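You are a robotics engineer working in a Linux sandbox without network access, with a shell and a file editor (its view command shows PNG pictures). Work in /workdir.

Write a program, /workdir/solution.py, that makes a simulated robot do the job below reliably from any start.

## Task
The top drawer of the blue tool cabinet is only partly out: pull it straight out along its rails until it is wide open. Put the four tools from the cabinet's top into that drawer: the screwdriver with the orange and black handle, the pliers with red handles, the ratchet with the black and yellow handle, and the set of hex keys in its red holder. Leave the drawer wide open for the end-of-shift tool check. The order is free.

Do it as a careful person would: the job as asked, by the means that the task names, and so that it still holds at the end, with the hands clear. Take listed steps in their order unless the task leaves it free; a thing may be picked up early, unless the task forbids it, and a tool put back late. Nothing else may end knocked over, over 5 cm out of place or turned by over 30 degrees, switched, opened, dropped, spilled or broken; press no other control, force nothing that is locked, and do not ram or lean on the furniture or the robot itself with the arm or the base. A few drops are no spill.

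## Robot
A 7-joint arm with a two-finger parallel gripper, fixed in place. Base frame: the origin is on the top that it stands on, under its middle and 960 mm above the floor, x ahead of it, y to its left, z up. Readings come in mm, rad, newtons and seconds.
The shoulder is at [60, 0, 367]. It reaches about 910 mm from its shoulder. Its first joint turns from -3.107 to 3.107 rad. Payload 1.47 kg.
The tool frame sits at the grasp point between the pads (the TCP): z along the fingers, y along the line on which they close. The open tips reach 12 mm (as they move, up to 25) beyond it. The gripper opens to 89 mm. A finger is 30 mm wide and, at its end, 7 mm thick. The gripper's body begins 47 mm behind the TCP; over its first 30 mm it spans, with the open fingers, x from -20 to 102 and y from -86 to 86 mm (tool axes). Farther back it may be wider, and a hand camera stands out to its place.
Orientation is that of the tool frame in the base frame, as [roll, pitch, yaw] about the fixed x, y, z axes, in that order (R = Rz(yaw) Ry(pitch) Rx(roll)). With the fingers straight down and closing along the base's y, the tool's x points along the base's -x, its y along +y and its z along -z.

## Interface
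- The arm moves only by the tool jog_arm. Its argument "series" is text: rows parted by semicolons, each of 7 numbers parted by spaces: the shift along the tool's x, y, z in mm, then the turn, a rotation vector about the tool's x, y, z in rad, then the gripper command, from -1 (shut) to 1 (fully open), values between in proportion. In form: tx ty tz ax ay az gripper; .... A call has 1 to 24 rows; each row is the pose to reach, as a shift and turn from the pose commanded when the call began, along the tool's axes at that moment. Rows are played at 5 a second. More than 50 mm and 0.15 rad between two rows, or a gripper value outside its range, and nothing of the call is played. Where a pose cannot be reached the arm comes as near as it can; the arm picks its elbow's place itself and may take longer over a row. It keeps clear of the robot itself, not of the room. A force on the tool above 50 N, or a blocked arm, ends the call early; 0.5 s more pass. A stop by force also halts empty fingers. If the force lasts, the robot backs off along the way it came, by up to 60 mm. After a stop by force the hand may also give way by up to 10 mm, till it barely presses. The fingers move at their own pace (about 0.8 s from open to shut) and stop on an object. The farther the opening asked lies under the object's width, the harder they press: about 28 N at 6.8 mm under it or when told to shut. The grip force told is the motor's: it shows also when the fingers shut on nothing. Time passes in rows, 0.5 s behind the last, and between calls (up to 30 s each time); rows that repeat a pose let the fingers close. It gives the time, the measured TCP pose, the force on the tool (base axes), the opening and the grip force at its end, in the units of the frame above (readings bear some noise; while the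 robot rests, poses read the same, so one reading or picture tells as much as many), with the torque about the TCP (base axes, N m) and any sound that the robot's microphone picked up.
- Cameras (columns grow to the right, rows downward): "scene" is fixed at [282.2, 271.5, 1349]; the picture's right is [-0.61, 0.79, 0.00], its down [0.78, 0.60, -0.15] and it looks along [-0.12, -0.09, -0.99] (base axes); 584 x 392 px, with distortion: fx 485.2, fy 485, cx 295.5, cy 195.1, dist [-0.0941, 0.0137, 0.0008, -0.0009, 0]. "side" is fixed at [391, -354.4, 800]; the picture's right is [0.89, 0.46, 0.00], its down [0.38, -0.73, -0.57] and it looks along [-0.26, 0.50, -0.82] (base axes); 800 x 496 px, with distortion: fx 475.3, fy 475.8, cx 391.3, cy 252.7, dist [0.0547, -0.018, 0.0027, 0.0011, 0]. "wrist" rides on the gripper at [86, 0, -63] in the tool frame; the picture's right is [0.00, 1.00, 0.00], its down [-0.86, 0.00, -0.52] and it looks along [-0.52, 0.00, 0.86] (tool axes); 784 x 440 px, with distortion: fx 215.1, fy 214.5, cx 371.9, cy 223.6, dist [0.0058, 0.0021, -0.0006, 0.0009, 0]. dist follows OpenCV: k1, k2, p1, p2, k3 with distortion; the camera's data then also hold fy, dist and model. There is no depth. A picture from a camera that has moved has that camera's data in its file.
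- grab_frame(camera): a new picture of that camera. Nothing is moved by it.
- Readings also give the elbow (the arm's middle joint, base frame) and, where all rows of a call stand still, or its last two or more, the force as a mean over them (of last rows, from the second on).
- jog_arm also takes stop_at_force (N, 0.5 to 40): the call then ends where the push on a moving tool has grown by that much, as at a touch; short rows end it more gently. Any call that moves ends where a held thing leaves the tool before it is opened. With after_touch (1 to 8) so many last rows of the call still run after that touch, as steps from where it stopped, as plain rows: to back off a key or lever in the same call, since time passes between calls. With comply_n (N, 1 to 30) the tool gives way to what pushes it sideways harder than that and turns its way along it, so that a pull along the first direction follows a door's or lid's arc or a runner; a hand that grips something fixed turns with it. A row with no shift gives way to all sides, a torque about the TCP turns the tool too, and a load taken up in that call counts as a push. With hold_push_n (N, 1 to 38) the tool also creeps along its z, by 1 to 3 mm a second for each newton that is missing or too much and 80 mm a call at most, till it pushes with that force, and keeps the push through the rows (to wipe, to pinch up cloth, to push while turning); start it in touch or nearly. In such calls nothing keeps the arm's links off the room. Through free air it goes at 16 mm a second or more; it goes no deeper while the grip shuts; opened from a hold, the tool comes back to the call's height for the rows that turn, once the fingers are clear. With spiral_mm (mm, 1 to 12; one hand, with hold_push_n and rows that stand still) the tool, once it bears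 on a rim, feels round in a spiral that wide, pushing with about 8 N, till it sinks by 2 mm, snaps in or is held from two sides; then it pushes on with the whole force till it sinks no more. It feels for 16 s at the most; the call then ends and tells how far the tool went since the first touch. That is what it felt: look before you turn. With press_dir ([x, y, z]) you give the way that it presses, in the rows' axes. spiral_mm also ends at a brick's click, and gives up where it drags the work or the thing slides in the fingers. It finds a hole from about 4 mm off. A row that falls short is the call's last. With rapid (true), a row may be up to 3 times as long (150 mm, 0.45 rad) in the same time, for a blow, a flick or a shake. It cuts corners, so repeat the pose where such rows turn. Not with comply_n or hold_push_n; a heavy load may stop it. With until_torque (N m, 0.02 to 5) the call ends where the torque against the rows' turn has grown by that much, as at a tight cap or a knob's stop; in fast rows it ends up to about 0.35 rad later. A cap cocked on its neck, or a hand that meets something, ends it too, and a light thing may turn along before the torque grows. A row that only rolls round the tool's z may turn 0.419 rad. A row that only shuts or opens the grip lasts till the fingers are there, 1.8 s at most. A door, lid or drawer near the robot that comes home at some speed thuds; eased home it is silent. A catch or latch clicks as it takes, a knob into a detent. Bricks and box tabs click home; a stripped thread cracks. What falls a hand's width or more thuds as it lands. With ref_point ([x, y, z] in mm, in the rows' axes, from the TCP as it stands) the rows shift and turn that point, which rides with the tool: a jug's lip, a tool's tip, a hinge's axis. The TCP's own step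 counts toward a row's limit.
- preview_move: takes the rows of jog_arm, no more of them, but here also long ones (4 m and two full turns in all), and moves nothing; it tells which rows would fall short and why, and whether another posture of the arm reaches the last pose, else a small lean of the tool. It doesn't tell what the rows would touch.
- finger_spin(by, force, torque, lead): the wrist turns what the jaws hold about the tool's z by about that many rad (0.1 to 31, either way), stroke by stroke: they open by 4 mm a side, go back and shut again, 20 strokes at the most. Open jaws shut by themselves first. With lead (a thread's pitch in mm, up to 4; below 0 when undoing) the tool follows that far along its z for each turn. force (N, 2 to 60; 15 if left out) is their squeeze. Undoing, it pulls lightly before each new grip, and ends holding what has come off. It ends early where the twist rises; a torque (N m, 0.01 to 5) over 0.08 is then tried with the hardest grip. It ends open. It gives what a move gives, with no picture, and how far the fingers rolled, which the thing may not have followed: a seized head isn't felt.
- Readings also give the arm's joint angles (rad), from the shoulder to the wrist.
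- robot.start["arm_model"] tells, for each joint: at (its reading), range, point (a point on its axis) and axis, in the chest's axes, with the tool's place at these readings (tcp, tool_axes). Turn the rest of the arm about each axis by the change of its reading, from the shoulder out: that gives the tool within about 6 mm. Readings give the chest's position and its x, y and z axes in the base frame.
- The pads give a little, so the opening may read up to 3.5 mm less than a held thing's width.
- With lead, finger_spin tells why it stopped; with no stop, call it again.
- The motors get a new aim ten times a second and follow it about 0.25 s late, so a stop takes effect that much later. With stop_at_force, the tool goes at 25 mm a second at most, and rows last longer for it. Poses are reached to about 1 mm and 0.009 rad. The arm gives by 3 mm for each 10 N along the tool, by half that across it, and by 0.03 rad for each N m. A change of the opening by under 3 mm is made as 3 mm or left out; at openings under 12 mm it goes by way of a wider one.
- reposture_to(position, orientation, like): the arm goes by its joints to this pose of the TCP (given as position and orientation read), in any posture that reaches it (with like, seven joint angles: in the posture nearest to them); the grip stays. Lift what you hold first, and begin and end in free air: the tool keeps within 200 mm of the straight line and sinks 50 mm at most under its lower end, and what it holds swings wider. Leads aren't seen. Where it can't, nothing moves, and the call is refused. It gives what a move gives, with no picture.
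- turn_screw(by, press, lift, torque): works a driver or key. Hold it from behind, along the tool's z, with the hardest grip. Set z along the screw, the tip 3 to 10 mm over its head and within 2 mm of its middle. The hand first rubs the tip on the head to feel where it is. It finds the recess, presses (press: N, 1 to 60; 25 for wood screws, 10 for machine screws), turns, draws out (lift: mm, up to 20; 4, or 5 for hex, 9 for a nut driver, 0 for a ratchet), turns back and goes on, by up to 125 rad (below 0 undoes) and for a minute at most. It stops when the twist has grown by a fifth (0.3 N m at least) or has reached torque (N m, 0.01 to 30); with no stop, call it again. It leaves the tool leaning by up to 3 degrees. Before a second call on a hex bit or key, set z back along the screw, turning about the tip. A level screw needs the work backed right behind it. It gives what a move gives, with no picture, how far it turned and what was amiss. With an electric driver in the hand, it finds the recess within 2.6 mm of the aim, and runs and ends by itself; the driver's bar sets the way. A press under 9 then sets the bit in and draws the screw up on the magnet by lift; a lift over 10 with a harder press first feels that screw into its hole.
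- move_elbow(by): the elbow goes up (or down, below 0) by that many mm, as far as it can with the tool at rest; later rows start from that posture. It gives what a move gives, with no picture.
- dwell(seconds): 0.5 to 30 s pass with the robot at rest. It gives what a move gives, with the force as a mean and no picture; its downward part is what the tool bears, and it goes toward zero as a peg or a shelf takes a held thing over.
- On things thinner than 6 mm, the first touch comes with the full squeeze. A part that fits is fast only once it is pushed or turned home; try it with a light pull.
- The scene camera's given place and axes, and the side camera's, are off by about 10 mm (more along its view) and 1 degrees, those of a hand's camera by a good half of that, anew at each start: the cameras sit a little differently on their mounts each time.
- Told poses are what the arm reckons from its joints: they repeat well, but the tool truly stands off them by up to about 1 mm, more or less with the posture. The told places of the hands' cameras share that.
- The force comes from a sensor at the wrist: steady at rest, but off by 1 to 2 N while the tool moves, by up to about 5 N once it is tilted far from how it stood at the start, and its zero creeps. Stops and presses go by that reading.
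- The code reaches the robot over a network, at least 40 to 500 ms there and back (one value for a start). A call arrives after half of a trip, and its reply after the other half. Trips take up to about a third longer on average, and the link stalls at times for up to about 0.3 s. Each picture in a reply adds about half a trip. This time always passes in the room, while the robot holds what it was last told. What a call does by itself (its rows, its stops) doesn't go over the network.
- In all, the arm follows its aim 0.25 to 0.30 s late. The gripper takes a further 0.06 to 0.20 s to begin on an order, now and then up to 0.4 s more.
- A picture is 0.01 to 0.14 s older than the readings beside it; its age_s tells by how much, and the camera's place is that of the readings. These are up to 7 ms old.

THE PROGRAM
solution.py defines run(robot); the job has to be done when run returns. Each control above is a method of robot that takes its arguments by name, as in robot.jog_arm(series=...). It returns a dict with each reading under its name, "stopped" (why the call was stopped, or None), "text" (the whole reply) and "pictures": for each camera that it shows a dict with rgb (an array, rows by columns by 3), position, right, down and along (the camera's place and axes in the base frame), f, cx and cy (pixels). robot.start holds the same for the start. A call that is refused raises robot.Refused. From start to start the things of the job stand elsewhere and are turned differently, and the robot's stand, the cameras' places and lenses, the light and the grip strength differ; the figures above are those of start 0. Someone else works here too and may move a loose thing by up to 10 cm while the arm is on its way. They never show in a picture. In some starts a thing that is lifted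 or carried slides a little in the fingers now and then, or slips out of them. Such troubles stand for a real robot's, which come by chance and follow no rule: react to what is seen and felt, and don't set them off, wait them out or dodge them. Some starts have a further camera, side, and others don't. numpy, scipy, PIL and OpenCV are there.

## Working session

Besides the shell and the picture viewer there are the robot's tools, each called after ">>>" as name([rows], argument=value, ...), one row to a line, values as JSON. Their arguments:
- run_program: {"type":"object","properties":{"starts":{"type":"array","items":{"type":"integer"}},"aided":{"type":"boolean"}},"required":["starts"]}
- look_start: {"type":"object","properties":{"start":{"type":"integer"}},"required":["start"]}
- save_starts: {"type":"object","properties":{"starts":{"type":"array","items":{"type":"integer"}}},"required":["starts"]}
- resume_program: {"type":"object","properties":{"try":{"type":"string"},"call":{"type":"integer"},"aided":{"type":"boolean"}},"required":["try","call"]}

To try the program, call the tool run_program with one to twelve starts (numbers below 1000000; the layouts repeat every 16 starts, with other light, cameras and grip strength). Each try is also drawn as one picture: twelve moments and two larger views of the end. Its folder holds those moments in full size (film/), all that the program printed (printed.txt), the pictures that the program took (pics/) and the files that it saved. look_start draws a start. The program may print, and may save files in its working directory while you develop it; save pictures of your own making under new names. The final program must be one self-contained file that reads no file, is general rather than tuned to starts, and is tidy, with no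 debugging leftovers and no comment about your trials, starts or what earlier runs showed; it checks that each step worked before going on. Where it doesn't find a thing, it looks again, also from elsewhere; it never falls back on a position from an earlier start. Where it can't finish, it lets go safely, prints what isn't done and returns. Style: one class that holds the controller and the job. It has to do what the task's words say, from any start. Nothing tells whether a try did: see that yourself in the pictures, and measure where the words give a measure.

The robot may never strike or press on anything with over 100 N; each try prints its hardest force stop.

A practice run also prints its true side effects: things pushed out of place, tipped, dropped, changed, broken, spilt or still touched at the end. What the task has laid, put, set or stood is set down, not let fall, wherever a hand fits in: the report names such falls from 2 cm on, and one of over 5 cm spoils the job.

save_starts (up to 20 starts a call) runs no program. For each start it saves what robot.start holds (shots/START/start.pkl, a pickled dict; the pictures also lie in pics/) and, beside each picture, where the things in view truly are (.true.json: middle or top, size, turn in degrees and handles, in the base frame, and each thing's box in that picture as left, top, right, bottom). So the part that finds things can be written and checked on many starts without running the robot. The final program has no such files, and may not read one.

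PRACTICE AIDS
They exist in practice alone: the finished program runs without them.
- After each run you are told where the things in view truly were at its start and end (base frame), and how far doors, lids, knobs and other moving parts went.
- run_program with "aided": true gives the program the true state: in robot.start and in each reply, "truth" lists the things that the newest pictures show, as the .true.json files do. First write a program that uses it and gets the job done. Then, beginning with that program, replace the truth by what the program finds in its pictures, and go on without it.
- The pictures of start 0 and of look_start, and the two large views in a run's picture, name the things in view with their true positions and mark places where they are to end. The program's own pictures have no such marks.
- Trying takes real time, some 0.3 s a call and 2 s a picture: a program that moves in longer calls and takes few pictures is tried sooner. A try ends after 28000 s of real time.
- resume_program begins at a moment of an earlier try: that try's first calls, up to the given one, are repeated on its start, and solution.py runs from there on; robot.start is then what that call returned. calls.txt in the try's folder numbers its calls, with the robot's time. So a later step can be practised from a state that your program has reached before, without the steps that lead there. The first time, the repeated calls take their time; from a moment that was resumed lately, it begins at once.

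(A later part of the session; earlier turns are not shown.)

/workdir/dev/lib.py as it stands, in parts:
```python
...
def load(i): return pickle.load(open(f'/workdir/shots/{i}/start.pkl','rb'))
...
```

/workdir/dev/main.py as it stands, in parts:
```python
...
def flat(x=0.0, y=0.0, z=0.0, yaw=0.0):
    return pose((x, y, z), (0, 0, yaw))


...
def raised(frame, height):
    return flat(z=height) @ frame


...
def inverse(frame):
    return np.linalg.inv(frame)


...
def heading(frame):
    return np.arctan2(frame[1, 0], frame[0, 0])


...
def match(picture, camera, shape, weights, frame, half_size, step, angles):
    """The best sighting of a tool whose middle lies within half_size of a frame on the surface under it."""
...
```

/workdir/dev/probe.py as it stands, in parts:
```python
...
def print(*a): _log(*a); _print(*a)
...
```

View /workdir/runs/014_start11/film.png

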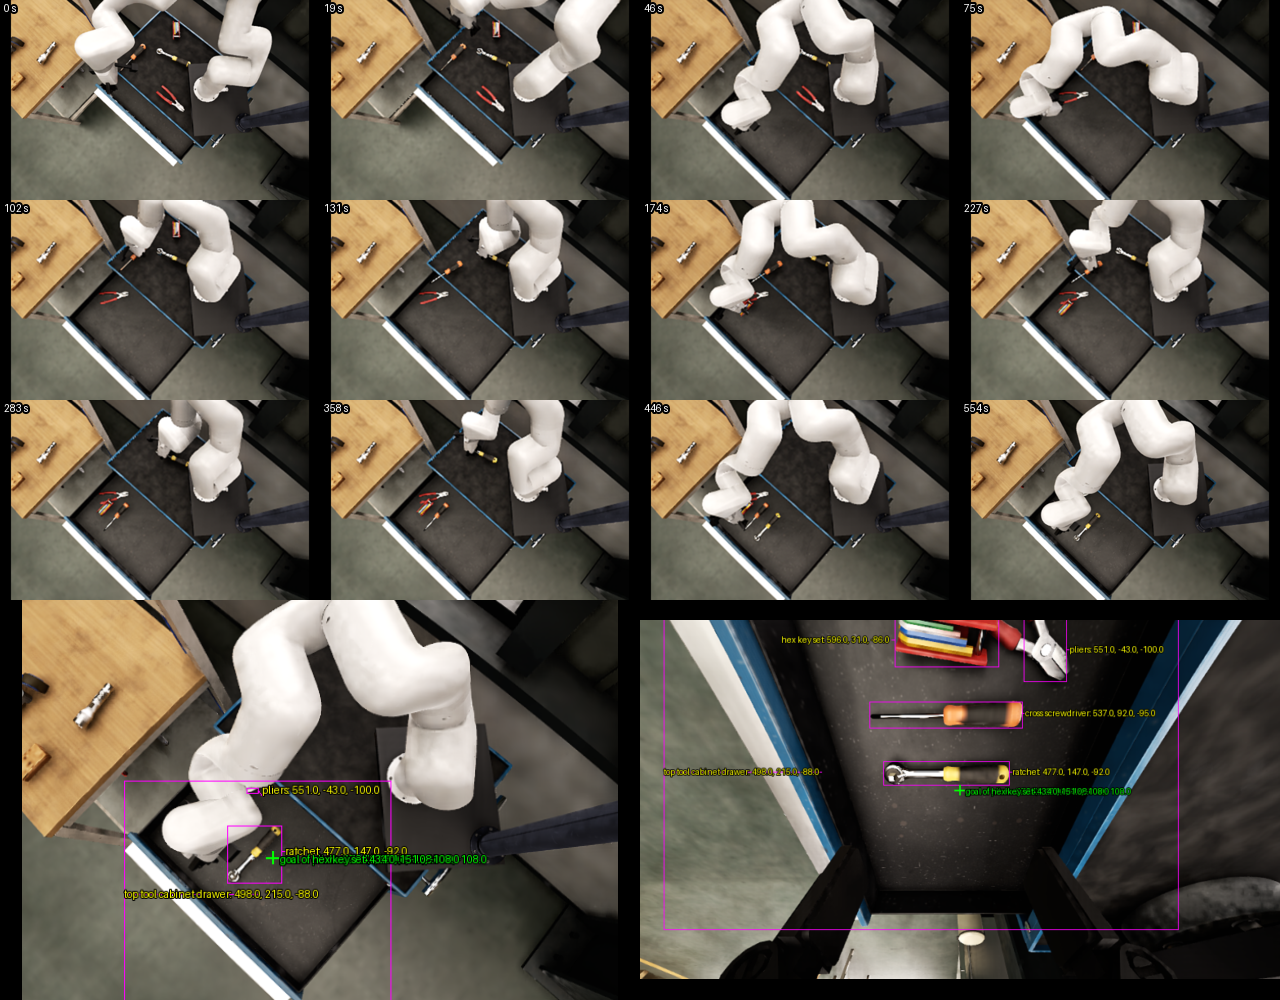

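```bash
cd /workdir && grep -n -B12 -A6 "slide ratchet" runs/014_start14/log.txt | cut -c1-200 | head -150
```

```text
93-  87 preview: row 13, 14, 15, 16 (row 13: joint 7 at its end (1 is at the shoulder); short by 12.0 mm and 
94-  88 preview: row 13, 14, 15, 16 (row 13: joint 7 at its end (1 is at the shoulder); short by 14.0 mm and 
95-  89 preview: row 13, 14, 15, 16 (row 13: joint 7 at its end (1 is at the shoulder); short by 13.0 mm and 
96-  90 preview: row 15, 16, 17 (row 15: joint 7 at its end (1 is at the shoulder); short by 19.0 mm and 1.83
97-  91 preview: row 13, 14, 15, 16 (row 13: joint 7 at its end (1 is at the shoulder); short by 12.0 mm and 
98-  92 preview: row 13, 14, 15, 16 (row 13: joint 7 at its end (1 is at the shoulder); short by 12.0 mm and 
99-  93 preview: row 13, 14, 15, 16 (row 13: joint 7 at its end (1 is at the shoulder); short by 12.0 mm and 
100-  94 preview: row 14, 15, 16 (row 14: joint 7 at its end (1 is at the shoulder); short by 11.0 mm and 1.74
101-  95 preview: row 16, 17, 18, 19 (row 16: joint 7 at its end (1 is at the shoulder); short by 14.0 mm and 
102-  96 preview: row 15, 16, 17 (row 15: joint 7 at its end (1 is at the shoulder); short by 14.0 mm and 1.99
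103-  97 preview: row 15, 16, 17 (row 15: the arm would meet the robot's body; short by 9.0 mm and 2.129 rad; 
104-  98 preview: row 17, 18, 19, 20 (row 17: joint 7 at its end (1 is at the shoulder); short by 25.0 mm and 
105:slide ratchet True
106-  100 jog_ t160 [ 100 -314   27] q [-1.4  0.4 -0.   2.7  0.3  0.   0.9] F [-0.1 -0.3 -0.1] w 15.2 
107-  101 jog_ t162 [ 100 -314   27] q [-1.4  0.4 -0.   2.7  0.3  0.   0.9] F [ 0.  -0.1  0. ] w 33.6 mean force: [-0.09, -0.11, -0.38]
108-  102 jog_ t164 [ 100 -313   72] q [-1.3  0.2 -0.1  2.8  0.1  0.2  1. ] F [-0.2  0.1 -0.1] w 33.6 
109-  103 jog_ t166 [ 100 -314  120] q [-1.2 -0.  -0.2  2.8  0.   0.4  1.1] F [ 0.1 -0.3  0.1] w 88.8 
110-  104 jog_ t169 [ 220 -369  220] q [-1.  -0.1 -0.2  2.4 -0.   0.8 -0.4] F [ 0.1  0.2 -0.1] w 88.8 
111-  105 see screwdriver 0.83 [ 219. -322.    0.] 43 err -2.0 -2.3 -1.9 truez 15.0 tilt 0
--
163-  150 see ratchet 0.70 [ 130. -294.    0.] -145 err 4.5 1.9 1.1 truez 16.0 tilt 0
164-  grasp ratchet [37.  -0.  27.1] [-0.  0.  0.] open 40 twist -1.08 
165-  152 jog_ t267 [ 101 -314   72] q [-1.8  0.2  0.3  2.8 -0.4  0.2  1.3] F [ 0.  -0.1  0. ] w 40.0 
166-  153 jog_ t270 [ 100 -315   27] q [-1.6  0.4  0.   2.7 -0.5  0.   1.5] F [-0.2  0.2  0.1] w 40.0 
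167-  154 see ratchet 0.47 [ 125. -298.    0.] -145 err 10.5 2.0 1.1 truez 16.0 tilt 0
168-  155 jog_ t272 [ 100 -315   27] q [-1.6  0.4  0.   2.7 -0.5  0.   1.5] F [0.2 0.6 0.4] w 15.2 mean force: [-0.15, 0.35, 0.57]
169-  156 preview: row 16, 17, 18 (row 16: joint 7 at its end (1 is at the shoulder); short by 14.0 mm and 1.81
170-  157 preview: row 16, 17, 18 (row 16: joint 7 at its end (1 is at the shoulder); short by 20.0 mm and 1.81
171-  158 preview: row 13, 14, 15, 16 (row 13: joint 7 at its end (1 is at the shoulder); short by 17.0 mm and 
172-  159 preview: row 13, 14, 15, 16 (row 13: joint 7 at its end (1 is at the shoulder); short by 26.0 mm and 
173-  160 preview: row 16, 17, 18 (row 16: joint 7 at its end (1 is at the shoulder); short by 18.0 mm and 2.09
174-  161 preview: row 16, 17, 18, 19 (row 16: joint 7 at its end (1 is at the shoulder); short by 28.0 mm and 
175:slide ratchet True
176-  163 jog_ t278 [ 120 -336   27] q [-1.6  0.4  0.1  2.6 -0.5  0.1  1.5] F [0.  0.2 0.2] w 15.2 stopped in row 5: TOUCH
177-  164 jog_ t279 [ 120 -336   27] q [-1.6  0.4  0.1  2.6 -0.5  0.1  1.5] F [-0.1 -0.3  0.1] w 33.6 mean force: [-0.02, -0.06, 0.04]
178-  165 jog_ t280 [ 120 -335   72] q [-1.7  0.3  0.3  2.7 -0.3  0.2  1.4] F [-0.1  0.2 -0.2] w 33.6 
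179-  166 jog_ t282 [ 120 -335  120] q [-1.8  0.1  0.4  2.7 -0.1  0.4  1.2] F [0.2 0.1 0.1] w 88.4 
180-  167 jog_ t286 [ 220 -368  220] q [-1.6 -0.1  0.4  2.4  0.   0.8 -0.4] F [0.1 0.5 0.2] w 88.4 
181-  168 see screwdriver 0.31 [239. -97.   0.] -45 err 212.6 -1.0 89.1 truez -93.0 tilt 0
--
213-  196 see ratchet 0.71 [ 151. -315.    0.] -145 err 3.7 1.8 0.1 truez 16.0 tilt 0
214-  grasp ratchet [37.   0.  27.1] [-0.  0. -0.] open 40 twist -1.14 
215-  198 jog_ t349 [ 120 -335   72] q [-1.5  0.2  0.1  2.7 -0.1  0.2  1.2] F [ 0.2 -0.2  0.1] w 40.0 
216-  199 jog_ t352 [ 120 -337   27] q [-1.4  0.4  0.   2.7 -0.1  0.1  1.2] F [ 0.  -0.5  0.1] w 40.0 
217-  200 see ratchet 0.45 [ 145. -319.    0.] -145 err 10.7 1.8 0.1 truez 16.0 tilt 0
218-  201 jog_ t354 [ 120 -337   27] q [-1.4  0.4  0.   2.7 -0.1  0.1  1.2] F [-1.5 -0.8  0. ] w 15.2 mean force: [-0.2, -0.31, 0.37]
219-  202 preview: row 16, 17, 18, 19 (row 16: joint 7 at its end (1 is at the shoulder); short by 14.0 mm and 
220-  203 preview: row 16, 17, 18, 19 (row 16: joint 7 at its end (1 is at the shoulder); short by 19.0 mm and 
221-  204 preview: row 14, 15, 16 (row 14: joint 7 at its end (1 is at the shoulder); short by 12.0 mm and 1.95
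222-  205 preview: row 16, 17, 18 (row 16: joint 7 at its end (1 is at the shoulder); short by 25.0 mm and 1.93
223-  206 preview: row 16, 17, 18 (row 16: joint 7 at its end (1 is at the shoulder); short by 19.0 mm and 2.07
224-  207 preview: row 16, 17, 18, 19 (row 16: joint 7 at its end (1 is at the shoulder); short by 28.0 mm and 
225:slide ratchet True
226-  209 jog_ t360 [ 150 -364   27] q [-1.4  0.5  0.   2.5 -0.1  0.1  1.3] F [0.3 0.1 0.3] w 15.2 
227-  210 jog_ t362 [ 149 -364   28] q [-1.4  0.5  0.   2.5 -0.1  0.1  1.3] F [ 0.  -0.3  0.1] w 33.6 mean force: [0.08, -0.32, 0.14]
228-  211 jog_ t363 [ 149 -363   73] q [-1.4  0.3  0.1  2.6 -0.1  0.2  1.2] F [-0.3 -0.2 -0.2] w 33.6 
229-  212 jog_ t365 [ 149 -364  120] q [-1.4  0.1  0.1  2.6 -0.   0.4  1.2] F [-0.1 -0.3  0.1] w 88.8 
230-  213 jog_ t368 [ 220 -370  220] q [-1.3 -0.1  0.1  2.4  0.   0.8 -0.4] F [-0.2 -0.2  0.4] w 88.8 
231-  214 see screwdriver 0.36 [ 180. -345.    0.] -140 err 439.8 112.4 -6.9 truez -93.0 tilt 0
--
262-  241 see ratchet 0.73 [ 182. -344.    0.] -145 err 3.2 2.1 0.1 truez 16.0 tilt 0
263-  grasp ratchet [37.   0.  27.1] [-0.  0.  0.] open 40 twist -1.2 
264-  243 jog_ t426 [ 152 -366   72] q [-1.2  0.3 -0.1  2.6  0.1  0.3  1.1] F [ 0.1 -0.2  0.1] w 40.0 
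265-  244 jog_ t429 [ 151 -364   27] q [-1.2  0.5 -0.   2.5  0.2  0.1  1.1] F [ 0.1 -0.3  0.3] w 40.0 
266-  245 see ratchet 0.47 [ 176. -348.    0.] -145 err 10.2 2.1 0.1 truez 16.0 tilt 0
267-  246 jog_ t431 [ 151 -364   27] q [-1.2  0.5 -0.   2.5  0.2  0.1  1.1] F [-0.3  0.7  0.1] w 15.2 mean force: [-0.24, 0.33, 0.37]
268-  247 preview: row 14, 15, 16 (row 14: joint 7 at its end (1 is at the shoulder); short by 11.0 mm and 1.83
269-  248 preview: row 14, 15, 16 (row 14: joint 7 at its end (1 is at the shoulder); short by 15.0 mm and 1.83
270-  249 preview: row 16, 17, 18 (row 16: joint 7 at its end (1 is at the shoulder); short by 18.0 mm and 1.93
271-  250 preview: row 16, 17, 18 (row 16: joint 7 at its end (1 is at the shoulder); short by 26.0 mm and 1.93
272-  251 preview: row 13, 14, 15, 16 (row 13: joint 7 at its end (1 is at the shoulder); short by 22.0 mm and 
273-  252 preview: row 13, 14, 15 (row 13: joint 7 at its end (1 is at the shoulder); short by 20.0 mm and 2.07
274:slide ratchet True
275-  254 jog_ t437 [ 188 -381   27] q [-1.2  0.5 -0.1  2.5  0.2  0.2  1.2] F [-1.3 -0.2  0.1] w 15.2 
276-  255 jog_ t438 [ 188 -381   27] q [-1.2  0.5 -0.1  2.5  0.2  0.2  1.2] F [ 0.1  0.  -0.2] w 33.6 mean force: [-0.04, -0.14, -0.1]
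277-  256 jog_ t440 [ 188 -381   73] q [-1.2  0.4 -0.1  2.5  0.1  0.3  1.2] F [-0.1 -0.2  0.2] w 33.6 
278-  257 jog_ t442 [ 189 -381  119] q [-1.1  0.2 -0.1  2.5  0.1  0.4  1.2] F [ 0.3 -0.4  0. ] w 88.4 
279-  258 jog_ t445 [ 220 -369  221] q [-1.1 -0.1 -0.1  2.4 -0.   0.8 -0.4] F [-0.1 -0.2 -0.1] w 88.4 
280-  259 see ratchet 0.79 [ 221. -361.    0.] -144 err 1.1 3.7 1.1 truez 16.0 tilt 0
--
285-  grasp ratchet [37.   0.  27.1] [-0.  0. -0.] open 40 twist -1.28 
286-  264 jog_ t454 [ 188 -383   72] q [-1.1  0.4 -0.1  2.5  0.1  0.3  1.2] F [ 0.3 -0.4  0.1] w 39.6 
287-  265 jog_ t457 [ 187 -381   27] q [-1.2  0.5 -0.1  2.5  0.1  0.2  1.2] F [ 0.1 -0.1 -0.1] w 39.6 
288-  266 see ratchet 0.45 [ 213. -364.    0.] -145 err 9.2 1.8 0.1 truez 16.0 tilt 0
289-  267 jog_ t459 [ 188 -380   27] q [-1.2  0.5 -0.   2.5  0.1  0.2  1.2] F [ 0.4 -0.1  0.4] w 15.2 mean force: [0.45, -0.21, 0.16]
290-  268 preview: row 14, 15, 16 (row 14: joint 7 at its end (1 is at the shoulder); short by 12.0 mm and 1.83
291-  269 preview: row 14, 15, 16 (row 14: joint 7 at its end (1 is at the shoulder); short by 16.0 mm and 1.83
292-  270 preview: row 11, 12, 13 (row 11: joint 7 at its end (1 is at the shoulder); short by 19.0 mm and 1.81
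293-  271 preview: row 16, 17, 18 (row 16: joint 7 at its end (1 is at the shoulder); short by 19.0 mm and 1.93
294-  272 preview: row 16, 17, 18 (row 16: joint 7 at its end (1 is at the shoulder); short by 27.0 mm and 1.93
295-  273 preview: row 13, 14, 15, 16 (row 13: joint 7 at its end (1 is at the shoulder); short by 24.0 mm and 
296-  274 preview: row 13, 14, 15 (row 13: joint 7 at its end (1 is at the shoulder); short by 21.0 mm and 2.07
297:slide ratchet True
298-  276 jog_ t465 [ 152 -366   27] q [-1.3  0.5 -0.   2.5  0.1  0.1  1.1] F [ 1.7 -0.4  0.2] w 15.2 
299-  277 jog_ t467 [ 152 -366   27] q [-1.3  0.5 -0.   2.5  0.1  0.1  1.1] F [ 0.4 -0.1  0.2] w 33.6 mean force: [0.64, -0.14, 0.07]
300-  278 jog_ t468 [ 151 -366   72] q [-1.3  0.3 -0.1  2.6  0.1  0.3  1.2] F [0.1 0.  0. ] w 33.6 
301-  279 jog_ t470 [ 151 -366  121] q [-1.2  0.1 -0.1  2.6  0.   0.4  1.2] F [0.2 0.1 0. ] w 88.8 
302-  280 jog_ t473 [ 220 -370  219] q [-1.1 -0.1 -0.   2.4 -0.   0.8 -0.4] F [ 0.2 -0.1 -0.1] w 88.8 
303-  281 see ratchet 0.78 [ 185. -345.    0.] -145 err 0.7 2.5 0.1 truez 16.0 tilt 0
--
307-  284 see ratchet 0.73 [ 182. -346.    0.] -145 err 3.7 1.5 0.1 truez 16.0 tilt 0
308-  grasp ratchet [37.   0.  27.1] [-0.  0.  0.] open 40 twist -1.2 
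309-  286 jog_ t483 [ 151 -367   72] q [-1.3  0.3 -0.1  2.6  0.1  0.3  1.2] F [ 0.3  0.1 -0.2] w 40.0 
310-  287 jog_ t486 [ 152 -368   28] q [-1.3  0.5 -0.   2.5  0.1  0.1  1.1] F [ 0.3 -0.1  0.2] w 40.0 
311-  288 see ratchet 0.48 [ 176. -350.    0.] -145 err 10.7 1.6 0.1 truez 16.0 tilt 0
312-  289 jog_ t488 [ 152 -368   27] q [-1.3  0.5 -0.   2.5  0.1  0.1  1.1] F [-0.7  0.9  0.4] w 15.2 mean force: [-0.45, 0.47, 0.45]
313-  290 preview: row 14, 15, 16 (row 14: joint 7 at its end (1 is at the shoulder); short by 11.0 mm and 1.83
314-  291 preview: row 14, 15, 16 (row 14: joint 7 at its end (1 is at the shoulder); short by 15.0 mm and 1.83
315-  292 preview: row 16, 17, 18 (row 16: joint 7 at its end (1 is at the shoulder); short by 19.0 mm and 1.93
316-  293 preview: row 16, 17, 18 (row 16: joint 7 at its end (1 is at the shoulder); short by 26.0 mm and 1.93
317-  294 preview: row 13, 14, 15, 16 (row 13: joint 7 at its end (1 is at the shoulder); short by 22.0 mm and 
318-  295 preview: row 13, 14, 15 (row 13: joint 7 at its end (1 is at the shoulder); short by 20.0 mm and 2.09
319:slide ratchet True
320-  297 jog_ t494 [ 180 -340   28] q [-1.2  0.4 -0.   2.6  0.1  0.1  1.2] F [-0.4 -1.  -0.1] w 15.2 
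321-  298 jog_ t495 [ 180 -339   28] q [-1.2  0.4 -0.   2.6  0.1  0.1  1.2] F [ 0.3  0.  -0.1] w 33.6 mean force: [0.0, -0.17, 0.02]
322-  299 jog_ t497 [ 180 -340   71] q [-1.1  0.3 -0.1  2.6  0.1  0.2  1.2] F [ 0.3  0.  -0.1] w 33.6 
323-  300 jog_ t499 [ 180 -340  120] q [-1.1  0.1 -0.1  2.6  0.1  0.4  1.3] F [ 0.3 -0.1 -0.6] w 88.4 
324-  301 jog_ t502 [ 220 -369  220] q [-1.  -0.1 -0.1  2.4 -0.   0.8 -0.4] F [ 0.2  0.1 -0.1] w 88.4 
325-  302 see ratchet 0.75 [ 213. -318.    0.] -145 err 1.6 1.7 0.1 truez 16.0 tilt 0
--
329-  305 see ratchet 0.72 [ 210. -319.    0.] -145 err 3.6 0.7 0.1 truez 16.0 tilt 0
330-  grasp ratchet [37.   0.  27.1] [-0.  0.  0.] open 40 twist -1.3 
331-  307 jog_ t512 [ 180 -340   72] q [-1.2  0.3 -0.1  2.6  0.   0.2  1.3] F [ 0.1 -0.2 -0.4] w 39.6 
332-  308 jog_ t514 [ 180 -340   28] q [-1.2  0.4 -0.   2.6  0.1  0.1  1.2] F [ 0.5 -0.1  0. ] w 39.6 
333-  309 see ratchet 0.46 [ 206. -323.    0.] -145 err 9.6 1.7 0.1 truez 16.0 tilt 0
334-  310 jog_ t517 [ 180 -340   27] q [-1.2  0.5 -0.   2.6  0.1  0.1  1.2] F [-0.1 -0.4  0.1] w 15.2 mean force: [0.29, -0.17, 0.04]
335-  311 preview: row 16, 17, 18 (row 16: joint 7 at its end (1 is at the shoulder); short by 16.0 mm and 1.81
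336-  312 preview: row 16, 17, 18 (row 16: joint 7 at its end (1 is at the shoulder); short by 22.0 mm and 1.81
337-  313 preview: row 16, 17, 18, 19 (row 16: joint 7 at its end (1 is at the shoulder); short by 16.0 mm and 
338-  314 preview: row 16, 17, 18, 19 (row 16: joint 7 at its end (1 is at the shoulder); short by 23.0 mm and 
339-  315 preview: row 16, 17, 18 (row 16: joint 7 at its end (1 is at the shoulder); short by 20.0 mm and 2.07
340-  316 preview: row 16, 17, 18 (row 16: joint 7 at its end (1 is at the shoulder); short by 29.0 mm and 2.05
341:slide ratchet True
342-  318 jog_ t522 [ 152 -369   27] q [-1.3  0.5 -0.   2.5  0.1  0.1  1.2] F [ 0.4 -0.5  0. ] w 15.2 
343-  319 jog_ t524 [ 152 -368   27] q [-1.3  0.5 -0.   2.5  0.1  0.1  1.1] F [ 0.4 -0.3 -0.1] w 33.6 mean force: [0.23, -0.45, -0.13]
344-  320 jog_ t525 [ 152 -368   72] q [-1.3  0.3 -0.   2.6  0.1  0.3  1.2] F [ 0.7 -0.2  0.1] w 33.6 
345-  321 jog_ t526 [ 152 -368  120] q [-1.2  0.1 -0.1  2.6  0.   0.4  1.2] F [-0.1  0.2 -0.2] w 88.4 
346-  322 jog_ t530 [388  20 121] q [-0.5  0.   0.6  2.8 -0.   0.4  0.9] F [ 0.2 -0.4 -0.1] w 88.4 
347-  drawer True 375.0 375.0
```

```bash
cd /workdir && cat > dev/slips.py <<'E'
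import re,glob,sys
for f in sorted(glob.glob(sys.argv[1] if len(sys.argv)>1 else 'runs/01[34]*/log.txt')):
    L=open(f).read().split('\n'); name=None; pick=None; ws=[]
    for l in L:
        if l.startswith('STOW'): name=l[5:]; pick=None; ws=[]; continue
        m=re.match(r'\s+(\d+) jog_ t(\d+) \[\s*(-?\d+)\s+(-?\d+)\s+(-?\d+)\] q \[(.*?)\] F \[(.*?)\] w (\S+)(.*)',l)
        if not m or not name: continue
        z=int(m[5]); w=float(m[8]); t=int(m[2])
        if pick is None:
            if 'mean force' in m[9]: pick=(z,w,t,m[7].split()[2])
        else:
            ws.append(w)
            if 'TOUCH' in m[9] or 'left the tool' in m[9]:
                print(f[5:-8],name.ljust(12),'pick',pick,'dz',z+108-pick[0] if z<0 and pick[0]>0 else z-pick[0],'dt',t-pick[2],ws,'LEFT' if 'left' in m[9] else ''); name=None
E
python3 dev/slips.py
```

```text
013_start1 screwdriver  pick (27, 33.1, 55, '0.5') dz 0 dt 11 [33.1, 33.1, 33.1, 33.1] 
013_start1 ratchet      pick (29, 16.0, 89, '0.4') dz 0 dt 12 [16.0, 16.0, 16.0, 16.0] 
013_start1 pliers       pick (24, 50.7, 125, '0.2') dz 0 dt 11 [50.7, 50.7, 50.7, 50.7] 
013_start1 hex keys     pick (26, 35.9, 155, '0.2') dz 0 dt 13 [35.9, 35.9, 35.9, 35.9] 
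013_start10 screwdriver  pick (26, 33.1, 65, '0.2') dz 0 dt 11 [33.1, 33.1, 33.1, 33.1] 
013_start10 ratchet      pick (27, 15.1, 96, '2.7') dz 0 dt 12 [15.1, 15.1, 15.1, 15.1] 
013_start10 hex keys     pick (27, 36.0, 129, '0.') dz 2 dt 13 [36.0, 36.0, 36.0, 36.0] 
013_start10 pliers       pick (25, 51.3, 186, '0.1') dz 80 dt 8 [51.3, 51.3, 0.0] LEFT
013_start10 pliers       pick (-82, 50.8, 224, '3.') dz 1 dt 5 [50.8, 49.6, 49.6] 
013_start2 pliers       pick (25, 50.7, 75, '0.2') dz 0 dt 11 [50.7, 50.7, 50.7, 50.7] 
013_start2 ratchet      pick (27, 15.5, 110, '-0.2') dz 45 dt 2 [15.5, 0.0] LEFT
013_start2 hex keys     pick (27, 35.9, 131, '2.6') dz 44 dt 7 [35.9, 33.7, 0.0] LEFT
013_start2 hex keys     pick (-81, 35.9, 166, '0.3') dz 0 dt 7 [35.9, 35.9, 35.9] 
013_start2 screwdriver  pick (27, 33.3, 199, '0.4') dz 0 dt 9 [33.3, 32.9, 32.9] 
013_start2 ratchet      pick (27, 15.5, 229, '0.2') dz -23 dt 8 [15.5, 15.5, 0.0] LEFT
013_start2 ratchet      pick (-81, 15.5, 264, '0.5') dz 0 dt 5 [15.5, 15.5, 15.5] 
013_start5 pliers       pick (24, 51.1, 51, '-0.1') dz 0 dt 10 [51.1, 51.1, 51.1, 51.1] 
013_start5 screwdriver  pick (27, 33.2, 80, '0.5') dz 0 dt 10 [33.2, 33.2, 33.2, 33.2] 
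013_start5 ratchet      pick (28, 15.2, 112, '-0.2') dz 0 dt 10 [15.2, 15.2, 15.2, 15.2] 
013_start5 hex keys     pick (26, 36.0, 144, '-0.3') dz 1 dt 13 [36.0, 36.0, 36.0, 36.0] 
013_start6 screwdriver  pick (27, 33.3, 53, '0.6') dz -1 dt 11 [33.3, 33.3, 33.3, 33.3] 
013_start6 pliers       pick (28, 53.3, 86, '0.4') dz 1 dt 12 [53.3, 53.3, 53.3, 53.3] 
013_start6 ratchet      pick (27, 15.5, 120, '0.5') dz 0 dt 11 [15.5, 15.5, 15.5, 15.5] 
013_start6 hex keys     pick (37, 35.9, 152, '0.4') dz 0 dt 14 [35.9, 35.9, 35.9, 35.9] 
013_start7 screwdriver  pick (27, 33.2, 59, '0.2') dz 0 dt 9 [33.2, 33.2, 33.2] 
013_start7 ratchet      pick (26, 15.5, 91, '-0.4') dz 1 dt 11 [15.5, 15.5, 15.5, 15.5] 
013_start7 pliers       pick (29, 50.8, 128, '-0.1') dz -1 dt 11 [50.8, 50.8, 50.5, 50.5] 
013_start7 hex keys     pick (27, 36.0, 182, '4.1') dz 0 dt 13 [36.0, 36.0, 36.0, 36.0] 
013_start8 screwdriver  pick (27, 33.2, 61, '0.4') dz 30 dt 5 [33.2, 0.0] LEFT
013_start8 pliers       pick (24, 50.8, 99, '0.6') dz 1 dt 11 [50.8, 50.8, 50.8, 50.8] 
013_start8 ratchet      pick (28, 15.5, 147, '2.') dz 0 dt 13 [15.5, 15.5, 15.5, 15.5] 
013_start8 screwdriver  pick (-81, 33.6, 224, '0.5') dz 0 dt 7 [33.6, 33.6, 33.6] 
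013_start9 screwdriver  pick (27, 33.3, 56, '-0.1') dz 0 dt 10 [33.3, 33.3, 33.3, 33.3] 
013_start9 ratchet      pick (27, 15.5, 112, '0.1') dz 0 dt 11 [15.5, 15.5, 15.5, 15.5] 
013_start9 hex keys     pick (27, 35.9, 144, '0.2') dz -1 dt 13 [35.9, 35.9, 35.9, 35.9] 
013_start9 pliers       pick (24, 50.7, 180, '-0.2') dz 0 dt 13 [50.7, 50.7, 50.7, 50.7] 
014_start11 pliers       pick (28, 50.4, 68, '6.7') dz 47 dt 7 [50.1, 0.0] LEFT
014_start11 screwdriver  pick (27, 33.3, 102, '0.4') dz 45 dt 4 [33.3, 0.0] LEFT
014_start11 ratchet      pick (27, 15.6, 131, '3.6') dz 0 dt 3 [15.6] 
014_start11 hex keys     pick (41, 37.2, 158, '0.1') dz 8 dt 12 [37.2, 37.2, 37.2, 36.0] 
014_start11 screwdriver  pick (27, 30.9, 232, '0.8') dz 0 dt 9 [30.9, 30.9, 30.9] 
014_start11 ratchet      pick (28, 15.6, 362, '3.6') dz 50 dt 8 [15.6, 15.3, 0.0] LEFT
014_start11 ratchet      pick (-80, 15.6, 413, '0.7') dz 0 dt 7 [15.6, 15.6, 15.6] 
014_start12 screwdriver  pick (27, 33.3, 71, '0.4') dz -1 dt 10 [33.3, 33.3, 33.3] 
014_start12 pliers       pick (25, 50.7, 108, '0.3') dz -1 dt 12 [50.7, 50.7, 50.7, 50.7] 
014_start12 ratchet      pick (27, 15.7, 148, '-0.4') dz 0 dt 14 [15.7, 15.7, 15.7, 15.7] 
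014_start12 hex keys     pick (27, 36.1, 254, '3.8') dz 0 dt 13 [36.1, 36.1, 36.1, 36.1] 
014_start13 pliers       pick (26, 50.4, 76, '3.5') dz 0 dt 11 [50.4, 50.4, 50.4, 50.4] 
014_start13 ratchet      pick (26, 15.6, 113, '0.2') dz 46 dt 2 [0.0] LEFT
014_start13 hex keys     pick (26, 36.0, 135, '0.9') dz 4 dt 12 [36.0, 36.0, 36.0, 36.0] 
014_start13 screwdriver  pick (27, 33.2, 170, '0.3') dz 0 dt 12 [33.2, 33.2, 33.2, 33.2] 
014_start13 ratchet      pick (27, 15.6, 232, '0.3') dz -1 dt 13 [15.6, 15.6, 15.6, 15.6] 
014_start14 pliers       pick (24, 51.2, 70, '-0.1') dz 2 dt 10 [50.4, 50.4, 50.4] 
014_start14 hex keys     pick (27, 36.0, 184, '0.3') dz 0 dt 13 [36.0, 36.0, 36.0, 36.0] 
014_start14 screwdriver  pick (27, 33.2, 225, '0.2') dz -7 dt 10 [33.2, 32.0, 0.0] LEFT
014_start14 ratchet      pick (27, 15.2, 272, '0.4') dz 0 dt 6 [15.2] 
014_start14 screwdriver  pick (-81, 33.2, 310, '0.3') dz 45 dt 3 [0.0] LEFT
014_start14 screwdriver  pick (-81, 33.2, 393, '0.1') dz 0 dt 7 [33.2, 33.2, 33.2] 
014_start15 screwdriver  pick (27, 33.2, 65, '0.5') dz 0 dt 9 [33.2, 33.2, 33.2] 
014_start15 pliers       pick (28, 49.1, 101, '0.') dz 0 dt 3 [49.1] 
014_start15 ratchet      pick (27, 15.5, 126, '0.') dz 2 dt 11 [15.5, 15.1, 15.1, 15.1] 
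014_start15 hex keys     pick (27, 35.9, 162, '0.1') dz 45 dt 9 [35.9, 35.9, 0.0] LEFT
014_start15 hex keys     pick (-82, 35.9, 202, '0.') dz 0 dt 6 [35.9, 35.9, 35.9] 
014_start15 pliers       pick (27, 50.4, 238, '7.2') dz 1 dt 11 [50.4, 50.4, 50.4, 50.4] 
```

```bash
cd /workdir && cat > dev/slide2.py <<'E'
import pickle,glob,sys,numpy as np
sys.path.insert(0,'dev')
from main import *
N={"screwdriver": "cross screwdriver", "hex keys": "hex key set", "pliers": "pliers", "ratchet": "ratchet"}
np.set_printoptions(suppress=True,linewidth=200)
for f in sorted(glob.glob(sys.argv[1])):
    D=pickle.load(open(f,'rb')); last={}
    for d in D:
        t=d['truth'].get(N[d['name']])
        if not t: continue
        T=flat(*t['centre'],np.radians(t['yaw']))
        h=d['hand']
        if tuple(d['half'])==(14,10) and h[2,3]-t['centre'][2]<35: last[d['name']]=(inverse(h)@T,d['n'])
        elif d['name'] in last:
            A,n=last.pop(d['name'])
            if t['centre'][2]<-50 and abs(h[2,3]-50)<20:
                B=inverse(raised(h,-130))@T; E=inverse(A)@B
                print(f[5:-9],d['name'].ljust(12),n,E[:3,3].round(1),round(np.degrees(heading(E)),1), t.get('tilt'))
E
python3 dev/slide2.py 'runs/01[34]*/data.pkl'
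```

```text
013_start1 screwdriver  28 [-2.   0.8 -0.3] 3.2 0
013_start1 ratchet      51 [ 0.2  0.9 -0.5] -0.0 0
013_start1 pliers       72 [ 0.5 -1.4 -0.5] -0.5 1
013_start1 hex keys     92 [ 0.  -1.3 -1.1] -1.0 0
013_start10 screwdriver  36 [ 0.7 -0.1 -0.3] -0.5 0
013_start10 ratchet      56 [ 0.6  0.3 -0.2] -0.3 0
013_start10 hex keys     76 [-1.1 -1.2  0.3] -0.5 0
013_start10 pliers       133 [-4.9 -1.2  0.4] -1.2 1
013_start2 pliers       39 [ 1.3 -3.1  0.4] 0.7 1
013_start2 hex keys     96 [ 0.2 -0.3  0.6] 0.2 0
013_start2 screwdriver  115 [0.4 1.5 0.1] -1.4 0
013_start2 ratchet      156 [-0.   1.1 -0.8] -0.5 0
013_start5 pliers       27 [-0.9 -0.4 -0.7] -0.2 1
013_start5 screwdriver  47 [-0.3  0.6 -0.8] -0.2 0
013_start5 ratchet      67 [ 0.6 -1.3  0.9] -0.8 0
013_start5 hex keys     87 [ 0.2 -0.5  0.4] 0.1 0
013_start6 screwdriver  27 [-1.4 -0.3  0.3] -1.6 0
013_start6 pliers       47 [ 1.2 -3.6 -1.5] 1.3 1
013_start6 ratchet      67 [0.4 1.8 1.4] -0.1 0
013_start6 hex keys     87 [ 0.6 -0.1 -0.5] -0.1 0
013_start7 screwdriver  28 [-1.8  0.  -0.4] -0.7 0
013_start7 ratchet      47 [ 0.9 -0.5 -0.3] 0.0 0
013_start7 pliers       68 [-1.4 -4.8  0.3] -1.4 1
013_start7 hex keys     99 [0.8 0.8 0.1] -0.1 0
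013_start8 pliers       49 [-1.6  0.9 -0.8] 0.5 1
013_start8 ratchet      74 [-0.8  5.1  0.1] 1.0 0
013_start8 screwdriver  114 [-0.5  0.   1.3] -0.1 65
013_start9 screwdriver  29 [ 0.1 -1.  -0.1] 0.1 0
013_start9 ratchet      78 [ 0.8 -1.9 -0.4] -0.8 0
013_start9 hex keys     98 [-1.5  1.8 -0.7] -1.6 0
013_start9 pliers       118 [ 0.1  0.1 -1.1] -0.8 1
014_start11 hex keys     76 [0.6 1.7 9. ] -0.8 10
014_start11 screwdriver  111 [ 0.8 -2.3 -1. ] 0.4 79
014_start11 ratchet      203 [0.6 1.3 0.7] -0.0 0
014_start12 screwdriver  28 [ 0.   1.  -0.3] -0.9 0
014_start12 pliers       47 [-1.  -0.  -0.4] -0.9 1
014_start12 ratchet      67 [-0.8 -0.1 -0. ] -0.8 0
014_start12 hex keys     131 [-1.2 -0.2 -0.3] -0.3 0
014_start13 pliers       37 [-1.7 -1.7  1.1] -0.3 1
014_start13 hex keys     75 [-0.2  0.7 -0.1] 0.2 0
014_start13 screwdriver  95 [-0.1  0.3  0. ] -0.1 22
014_start13 ratchet      136 [-0.4  0.7 -3.5] -0.3 0
014_start14 pliers       28 [-3.2  1.5 -0.9] 1.0 1
014_start14 hex keys     112 [-0.   1.5  0.1] -0.4 0
014_start14 screwdriver  225 [0.7 1.8 0.5] -1.2 0
014_start15 screwdriver  31 [ 0.7 -0.5  0.6] 1.2 0
014_start15 ratchet      66 [-1.2  3.6 -0.9] -0.9 0
014_start15 hex keys     109 [-0.5  0.1  0.4] 0.0 0
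014_start15 pliers       129 [-0.1 -4.4  1.2] -1.1 1
```

```bash
cd /workdir && cat dev/kin.py; sed -n 80,104p runs/014_start14/log.txt | cut -c1-200; grep -n "18[0-4] " runs/014_start11/calls.txt | cut -c1-300 | head
```

```text
class Arm:
    def __init__(self, start):
        m = start["arm_model"]; chest = np.array(start["chest position"], float)
        self.at = np.array(m["at"]); self.low, self.high = np.array(m["range"]).T
        self.points = np.array(m["point"]) + chest
        self.axes = np.array(m["axis"]); self.axes /= np.linalg.norm(self.axes, axis=1)[:, None]
        self.tcp = np.array(m["tcp"]) + chest
        self.tool = Rot.from_matrix(np.array(m["tool_axes"]).T).as_matrix()
    def forward(self, q):
        q = np.atleast_2d(q); R = np.tile(np.eye(3), (len(q), 1, 1)); t = np.zeros((len(q), 3)); P = []; A = []
        for j in range(7):
            P.append(R @ self.points[j] + t); A.append(R @ self.axes[j])
            R = R @ Rot.from_rotvec(np.outer(q[:, j] - self.at[j], self.axes[j])).as_matrix()
            t = P[-1] - R @ self.points[j]
        return R @ self.tcp + t, R @ self.tool, np.stack(P, 1), np.stack(A, 1)
    def solve(self, p, R, seeds, n=40):
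        q = np.atleast_2d(seeds).astype(float)
        for _ in range(n):
            tp, tR, P, A = self.forward(q)
            e = np.hstack([(p - tp) / 300, Rot.from_matrix(R @ tR.transpose(0, 2, 1)).as_rotvec()])
            J = np.concatenate([np.cross(A, tp[:, None] - P) / 300, A], 2)
            dq = (J @ np.linalg.solve(J.transpose(0, 2, 1) @ J + 1e-3 * np.eye(6), e[..., None]))[..., 0]
            q = np.clip(q + dq / np.maximum(1, np.abs(dq).max(1, keepdims=True) / 0.4), self.low, self.high)
        return q, np.linalg.norm(e, axis=1) < 0.005
  76 see ratchet 0.72 [  43. -254.    0.] -146 err -0.9 3.0 0.1 truez 16.0 tilt 0
  76 see hex keys 0.79 [  43. -407.    0.] 137 err 0.2 2.3 0.1 truez 14.0 tilt 0
STOW ratchet
  grasp ratchet [37.  -0.  27.1] [-0.  0.  0.] open 40 twist -0.81 
  78 jog_ t140 [  13 -274  128] q [-1.7 -0.2 -0.1  2.9 -0.   0.4  0.8] F [ 0.1  0.  -0.1] w 88.8 
  79 see ratchet 0.70 [  38. -255.    0.] -146 err 4.1 1.0 0.1 truez 16.0 tilt 0
  grasp ratchet [37.  -0.  27.1] [-0.  0.  0.] open 40 twist -0.79 
  81 jog_ t142 [   7 -276   72] q [-1.7  0.1 -0.1  2.9  0.1  0.1  0.7] F [ 0.  -0.1  0.3] w 39.6 
  82 jog_ t145 [   8 -276   27] q [-1.8  0.4  0.   2.8  0.1 -0.1  0.7] F [-0.3 -0.1  0.1] w 39.6 
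  83 see ratchet 0.46 [  33. -258.    0.] -146 err 10.1 1.0 0.1 truez 16.0 tilt 0
  84 jog_ t147 [   8 -276   27] q [-1.8  0.4  0.   2.8  0.1 -0.1  0.7] F [-0.2  0.1  0.5] w 15.2 mean force: [-0.18, 0.09, 0.28]
  85 preview: row 14, 15, 16 (row 14: joint 7 at its end (1 is at the shoulder); short by 9.0 mm and 1.501
  86 preview: row 14, 15, 16 (row 14: joint 7 at its end (1 is at the shoulder); short by 6.0 mm and 1.518
  87 preview: row 13, 14, 15, 16 (row 13: joint 7 at its end (1 is at the shoulder); short by 12.0 mm and 
  88 preview: row 13, 14, 15, 16 (row 13: joint 7 at its end (1 is at the shoulder); short by 14.0 mm and 
  89 preview: row 13, 14, 15, 16 (row 13: joint 7 at its end (1 is at the shoulder); short by 13.0 mm and 
  90 preview: row 15, 16, 17 (row 15: joint 7 at its end (1 is at the shoulder); short by 19.0 mm and 1.83
  91 preview: row 13, 14, 15, 16 (row 13: joint 7 at its end (1 is at the shoulder); short by 12.0 mm and 
  92 preview: row 13, 14, 15, 16 (row 13: joint 7 at its end (1 is at the shoulder); short by 12.0 mm and 
  93 preview: row 13, 14, 15, 16 (row 13: joint 7 at its end (1 is at the shoulder); short by 12.0 mm and 
  94 preview: row 14, 15, 16 (row 14: joint 7 at its end (1 is at the shoulder); short by 11.0 mm and 1.74
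  95 preview: row 16, 17, 18, 19 (row 16: joint 7 at its end (1 is at the shoulder); short by 14.0 mm and 
  96 preview: row 15, 16, 17 (row 15: joint 7 at its end (1 is at the shoulder); short by 14.0 mm and 1.99
  97 preview: row 15, 16, 17 (row 15: the arm would meet the robot's body; short by 9.0 mm and 2.129 rad; 
  98 preview: row 17, 18, 19, 20 (row 17: joint 7 at its end (1 is at the shoulder); short by 25.0 mm and 
180:180 362.0 s preview_move
181:181 363.7 s jog_arm
182:182 368.7 s jog_arm
183:183 370.4 s jog_arm
184:184 372.2 s dwell
```

```bash
cd /workdir && cat > solution.py <<'E'
import numpy as np
def run(robot):
    def show(r):
        t=[x for x in r.get("truth",[]) if x["name"]=="ratchet"]
        print(r.get("time_s"), r.get("position"), r.get("gripper_width"), r.get("finger_force"), r.get("contact_force"), r.get("torque"), t and (t[0]["centre"], t[0].get("tilt")))
    show(robot.start)
    show(robot.grab_frame(camera="wrist"))
    for i in range(5):
        show(robot.dwell(seconds=0.5))
    show(robot.grab_frame(camera="wrist"))
E
grep -n "left the tool" runs/013_start2/log.txt | cut -c1-120; sed -n 178,186p runs/014_start11/calls.txt
```

```text
71:  63 jog_ t112 [ 315 -167   72] q [-0.7  0.2  0.1  2.8 -0.1  0.1  0.3] F [0.1 0.2 0. ] w 0.0 stopped in row 4: the he
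72:Looking again: a move ended early (stopped in row 4: the held thing left the tool; the commanded pose is now the meas
91:  80 jog_ t138 [520  46  71] q [-0.   0.5  0.1  2.3 -0.2  0.4 -0.5] F [ 0.  -0.3 -0.2] w 0.0 stopped in row 1: the he
92:Looking again: a move ended early (stopped in row 1: the held thing left the tool; the commanded pose is now the meas
157:  139 jog_ t237 [423 217   4] q [ 0.5  0.6  0.   2.4 -0.1  0.2 -0.2] F [0.3 0.2 0.3] w 0.0 heard: thud stopped in ro
158:Looking again: a move ended early (stopped in row 5: the held thing left the tool; the commanded pose is now the mea
178 358.6 s grab_frame
179 361.6 s jog_arm
180 362.0 s preview_move
181 363.7 s jog_arm
182 368.7 s jog_arm
183 370.4 s jog_arm
184 372.2 s dwell
185 373.7 s jog_arm
186 375.2 s jog_arm
```

>>> resume_program(try="014_start11", call=182, aided=true)

```text
start 11: the program ran to its end; ended at 377 s after 7 calls; force stops 0; side effects: ratchet is still touched; picture: runs/015_start11/film.png
truly, at the start (base frame, mm): top tool cabinet drawer middle [324.0, 42.0, -88.0], slid to 130.0 (shut 0.0, open 375.0); cross screwdriver middle [424.0, -212.0, 15.0], turned 45.0 degrees; pliers middle [230.0, 29.0, 8.0], turned 134.0 degrees; ratchet middle [200.0, -206.0, 16.0], turned -29.0 degrees; hex key set middle [172.0, -370.0, 14.0], turned 87.0 degrees
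truly, at the end (base frame, mm): top tool cabinet drawer middle [498.0, 215.0, -88.0], slid to 374.9 (shut 0.0, open 375.0); cross screwdriver middle [537.0, 92.0, -95.0], turned 49.0 degrees; top tool cabinet drawer inside top [434.0, 151.0, -108.0], turned 135.0 degrees; pliers middle [551.0, -43.0, -100.0], turned -171.0 degrees; ratchet middle [474.0, 145.0, 37.0], turned 44.0 degrees; hex key set middle [596.0, 30.0, -86.0], turned -136.0 degrees
truly, parts that move: top tool cabinet drawer slides from 0 (shut) to 375 (open) mm: 130 at the start, 130 to 375 on the way, 374.9 at the end
368.7 [502.3, 173.4, 50.3] 15.3 24.4 [-0.1, -0.1, -2.2] [0.03, -0.04, -0.01] ([474.0, 145.0, 36.0], 6)
None None None None None None ([474.0, 145.0, 36.0], 6)
370.6 [502.3, 173.1, 50.5] 15.3 25.0 [-0.1, -0.1, -2.4] [0.04, -0.02, -0.01] ([474.0, 145.0, 36.0], 6)
372.0 [502.3, 173.1, 50.5] 15.3 25.3 [-0.2, 0.0, -2.2] [0.02, -0.04, 0.0] ([474.0, 145.0, 37.0], 6)
373.4 [502.3, 173.1, 50.5] 15.3 25.2 [0.0, -0.2, -2.1] [0.05, -0.01, -0.01] ([474.0, 145.0, 37.0], 6)
374.7 [502.3, 173.1, 50.5] 15.3 24.7 [-0.1, -0.2, -2.3] [0.05, -0.03, -0.01] ([474.0, 145.0, 37.0], 6)
376.1 [502.2, 173.1, 50.4] 15.3 25.5 [-0.2, -0.2, -2.1] [0.05, -0.04, -0.01] ([474.0, 145.0, 37.0], 6)
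None None None None None None ([474.0, 145.0, 37.0], 6)
```

```bash
cd /workdir && ls runs/015_start11/pics | head; cat > solution.py <<'E'
import numpy as np
def run(robot):
    def show(r):
        t=[x for x in r.get("truth",[]) if x["name"]=="ratchet"]
        print(r.get("time_s"), r.get("position"), r.get("gripper_width"), r.get("finger_force"), r.get("contact_force"), r.get("torque"), t and (t[0]["centre"], t[0].get("tilt")), r.get("stopped"))
    show(robot.start)
    for i in range(5):
        show(robot.jog_arm(series="0 0 17 0 0 0 -1"))
        show(robot.grab_frame(camera="wrist"))
E
```

```text
220_wrist.json
220_wrist.png
226_wrist.json
226_wrist.png
```

>>> resume_program(try="014_start11", call=182, aided=true)

```text
start 11: the program ran to its end; ended at 377 s after 10 calls; force stops 0; side effects: ratchet is still touched; picture: runs/016_start11/film.png
truly, at the start (base frame, mm): top tool cabinet drawer middle [324.0, 42.0, -88.0], slid to 130.0 (shut 0.0, open 375.0); cross screwdriver middle [424.0, -212.0, 15.0], turned 45.0 degrees; pliers middle [230.0, 29.0, 8.0], turned 134.0 degrees; ratchet middle [200.0, -206.0, 16.0], turned -29.0 degrees; hex key set middle [172.0, -370.0, 14.0], turned 87.0 degrees
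truly, at the end (base frame, mm): top tool cabinet drawer middle [498.0, 215.0, -88.0], slid to 374.9 (shut 0.0, open 375.0); cross screwdriver middle [537.0, 92.0, -95.0], turned 49.0 degrees; top tool cabinet drawer inside top [434.0, 151.0, -108.0], turned 135.0 degrees; pliers middle [551.0, -43.0, -100.0], turned -171.0 degrees; ratchet middle [477.0, 147.0, -47.0], turned 45.0 degrees; hex key set middle [596.0, 30.0, -86.0], turned -136.0 degrees
truly, parts that move: top tool cabinet drawer slides from 0 (shut) to 375 (open) mm: 130 at the start, 130 to 374.9 on the way, 374.9 at the end; second tool cabinet drawer slides from 0 (shut) to 375 (open) mm: 0 at the start, 0 to 0 on the way, 0 at the end
368.7 [502.7, 172.6, 49.9] 15.6 24.4 [0.0, -0.3, -2.1] [0.05, -0.01, 0.0] ([477.0, 146.0, 38.0], 0) None
369.8 [503.2, 173.6, 33.1] 15.6 25.6 [0.1, -0.4, -2.1] [0.06, -0.01, -0.01] ([477.0, 147.0, 21.0], 0) None
None None None None None None ([476.0, 147.0, 21.0], 0) None
371.5 [502.6, 173.1, 16.4] 15.6 25.3 [0.0, -0.1, -2.1] [0.03, -0.02, -0.01] ([476.0, 147.0, 5.0], 0) None
None None None None None None ([476.0, 147.0, 5.0], 0) None
373.1 [503.6, 172.7, -0.6] 15.6 25.1 [0.0, -0.2, -2.2] [0.03, -0.02, -0.02] ([477.0, 147.0, -13.0], 0) None
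None None None None None None ([477.0, 147.0, -13.0], 0) None
374.8 [503.0, 172.8, -17.5] 15.6 24.9 [-0.3, -0.1, -2.5] [0.03, -0.06, -0.01] ([477.0, 147.0, -30.0], 0) None
None None None None None None ([476.0, 147.0, -30.0], 0) None
376.4 [503.5, 173.3, -34.7] 15.6 25.2 [0.0, -0.3, -2.1] [0.05, -0.02, -0.01] ([477.0, 147.0, -47.0], 0) None
None None None None None None ([477.0, 147.0, -47.0], 0) None
```

```bash
cd /workdir && cat > solution.py <<'E'
def run(robot):
    print(robot.start.get("gripper_width"), robot.start.get("position"), robot.start.get("stopped"))
    robot.dwell(seconds=3)
E
```

```text
(no output)
```

>>> resume_program(try="013_start2", call=83)

```text
start 2: the program ran to its end; ended at 145 s after 1 calls; force stops 0; side effects: ratchet was let fall 4 cm into its place; picture: runs/017_start2/film.png
truly, at the start (base frame, mm): top tool cabinet drawer middle [360.0, 77.0, -88.0], slid to 130.0 (shut 0.0, open 375.0); cross screwdriver middle [460.0, -176.0, 15.0], turned 45.0 degrees; pliers middle [236.0, 32.0, 8.0], turned -85.0 degrees; ratchet middle [265.0, -233.0, 16.0], turned 119.0 degrees; hex key set middle [279.0, -399.0, 14.0], turned -2.0 degrees
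truly, at the end (base frame, mm): top tool cabinet drawer middle [533.0, 250.0, -88.0], slid to 375.0 (shut 0.0, open 375.0); cross screwdriver middle [386.0, -150.0, 15.0], turned 53.0 degrees; top tool cabinet drawer inside top [469.0, 187.0, -108.0], turned 135.0 degrees; pliers middle [630.0, 65.0, -100.0], turned 46.0 degrees; ratchet middle [299.0, -219.0, 16.0], turned 127.0 degrees; hex key set middle [526.0, 35.0, -94.0], turned 49.0 degrees; second tool cabinet drawer middle [268.0, -15.0, -181.0], slid to 0.0 (shut 0.0, open 375.0)
truly, parts that move: top tool cabinet drawer slides from 0 (shut) to 375 (open) mm: 130 at the start, 130 to 375 on the way, 375 at the end; second tool cabinet drawer slides from 0 (shut) to 375 (open) mm: 0 at the start, 0 to 0 on the way, 0 at the end; third tool cabinet drawer slides from 0 (shut) to 375 (open) mm: 0 at the start, 0 to 0 on the way, 0 at the end; fourth tool cabinet drawer slides from 0 (shut) to 375 (open) mm: 0 at the start, 0 to 0 on the way, 0 at the end
18.1 [520.3, 45.9, 116.1] None
```

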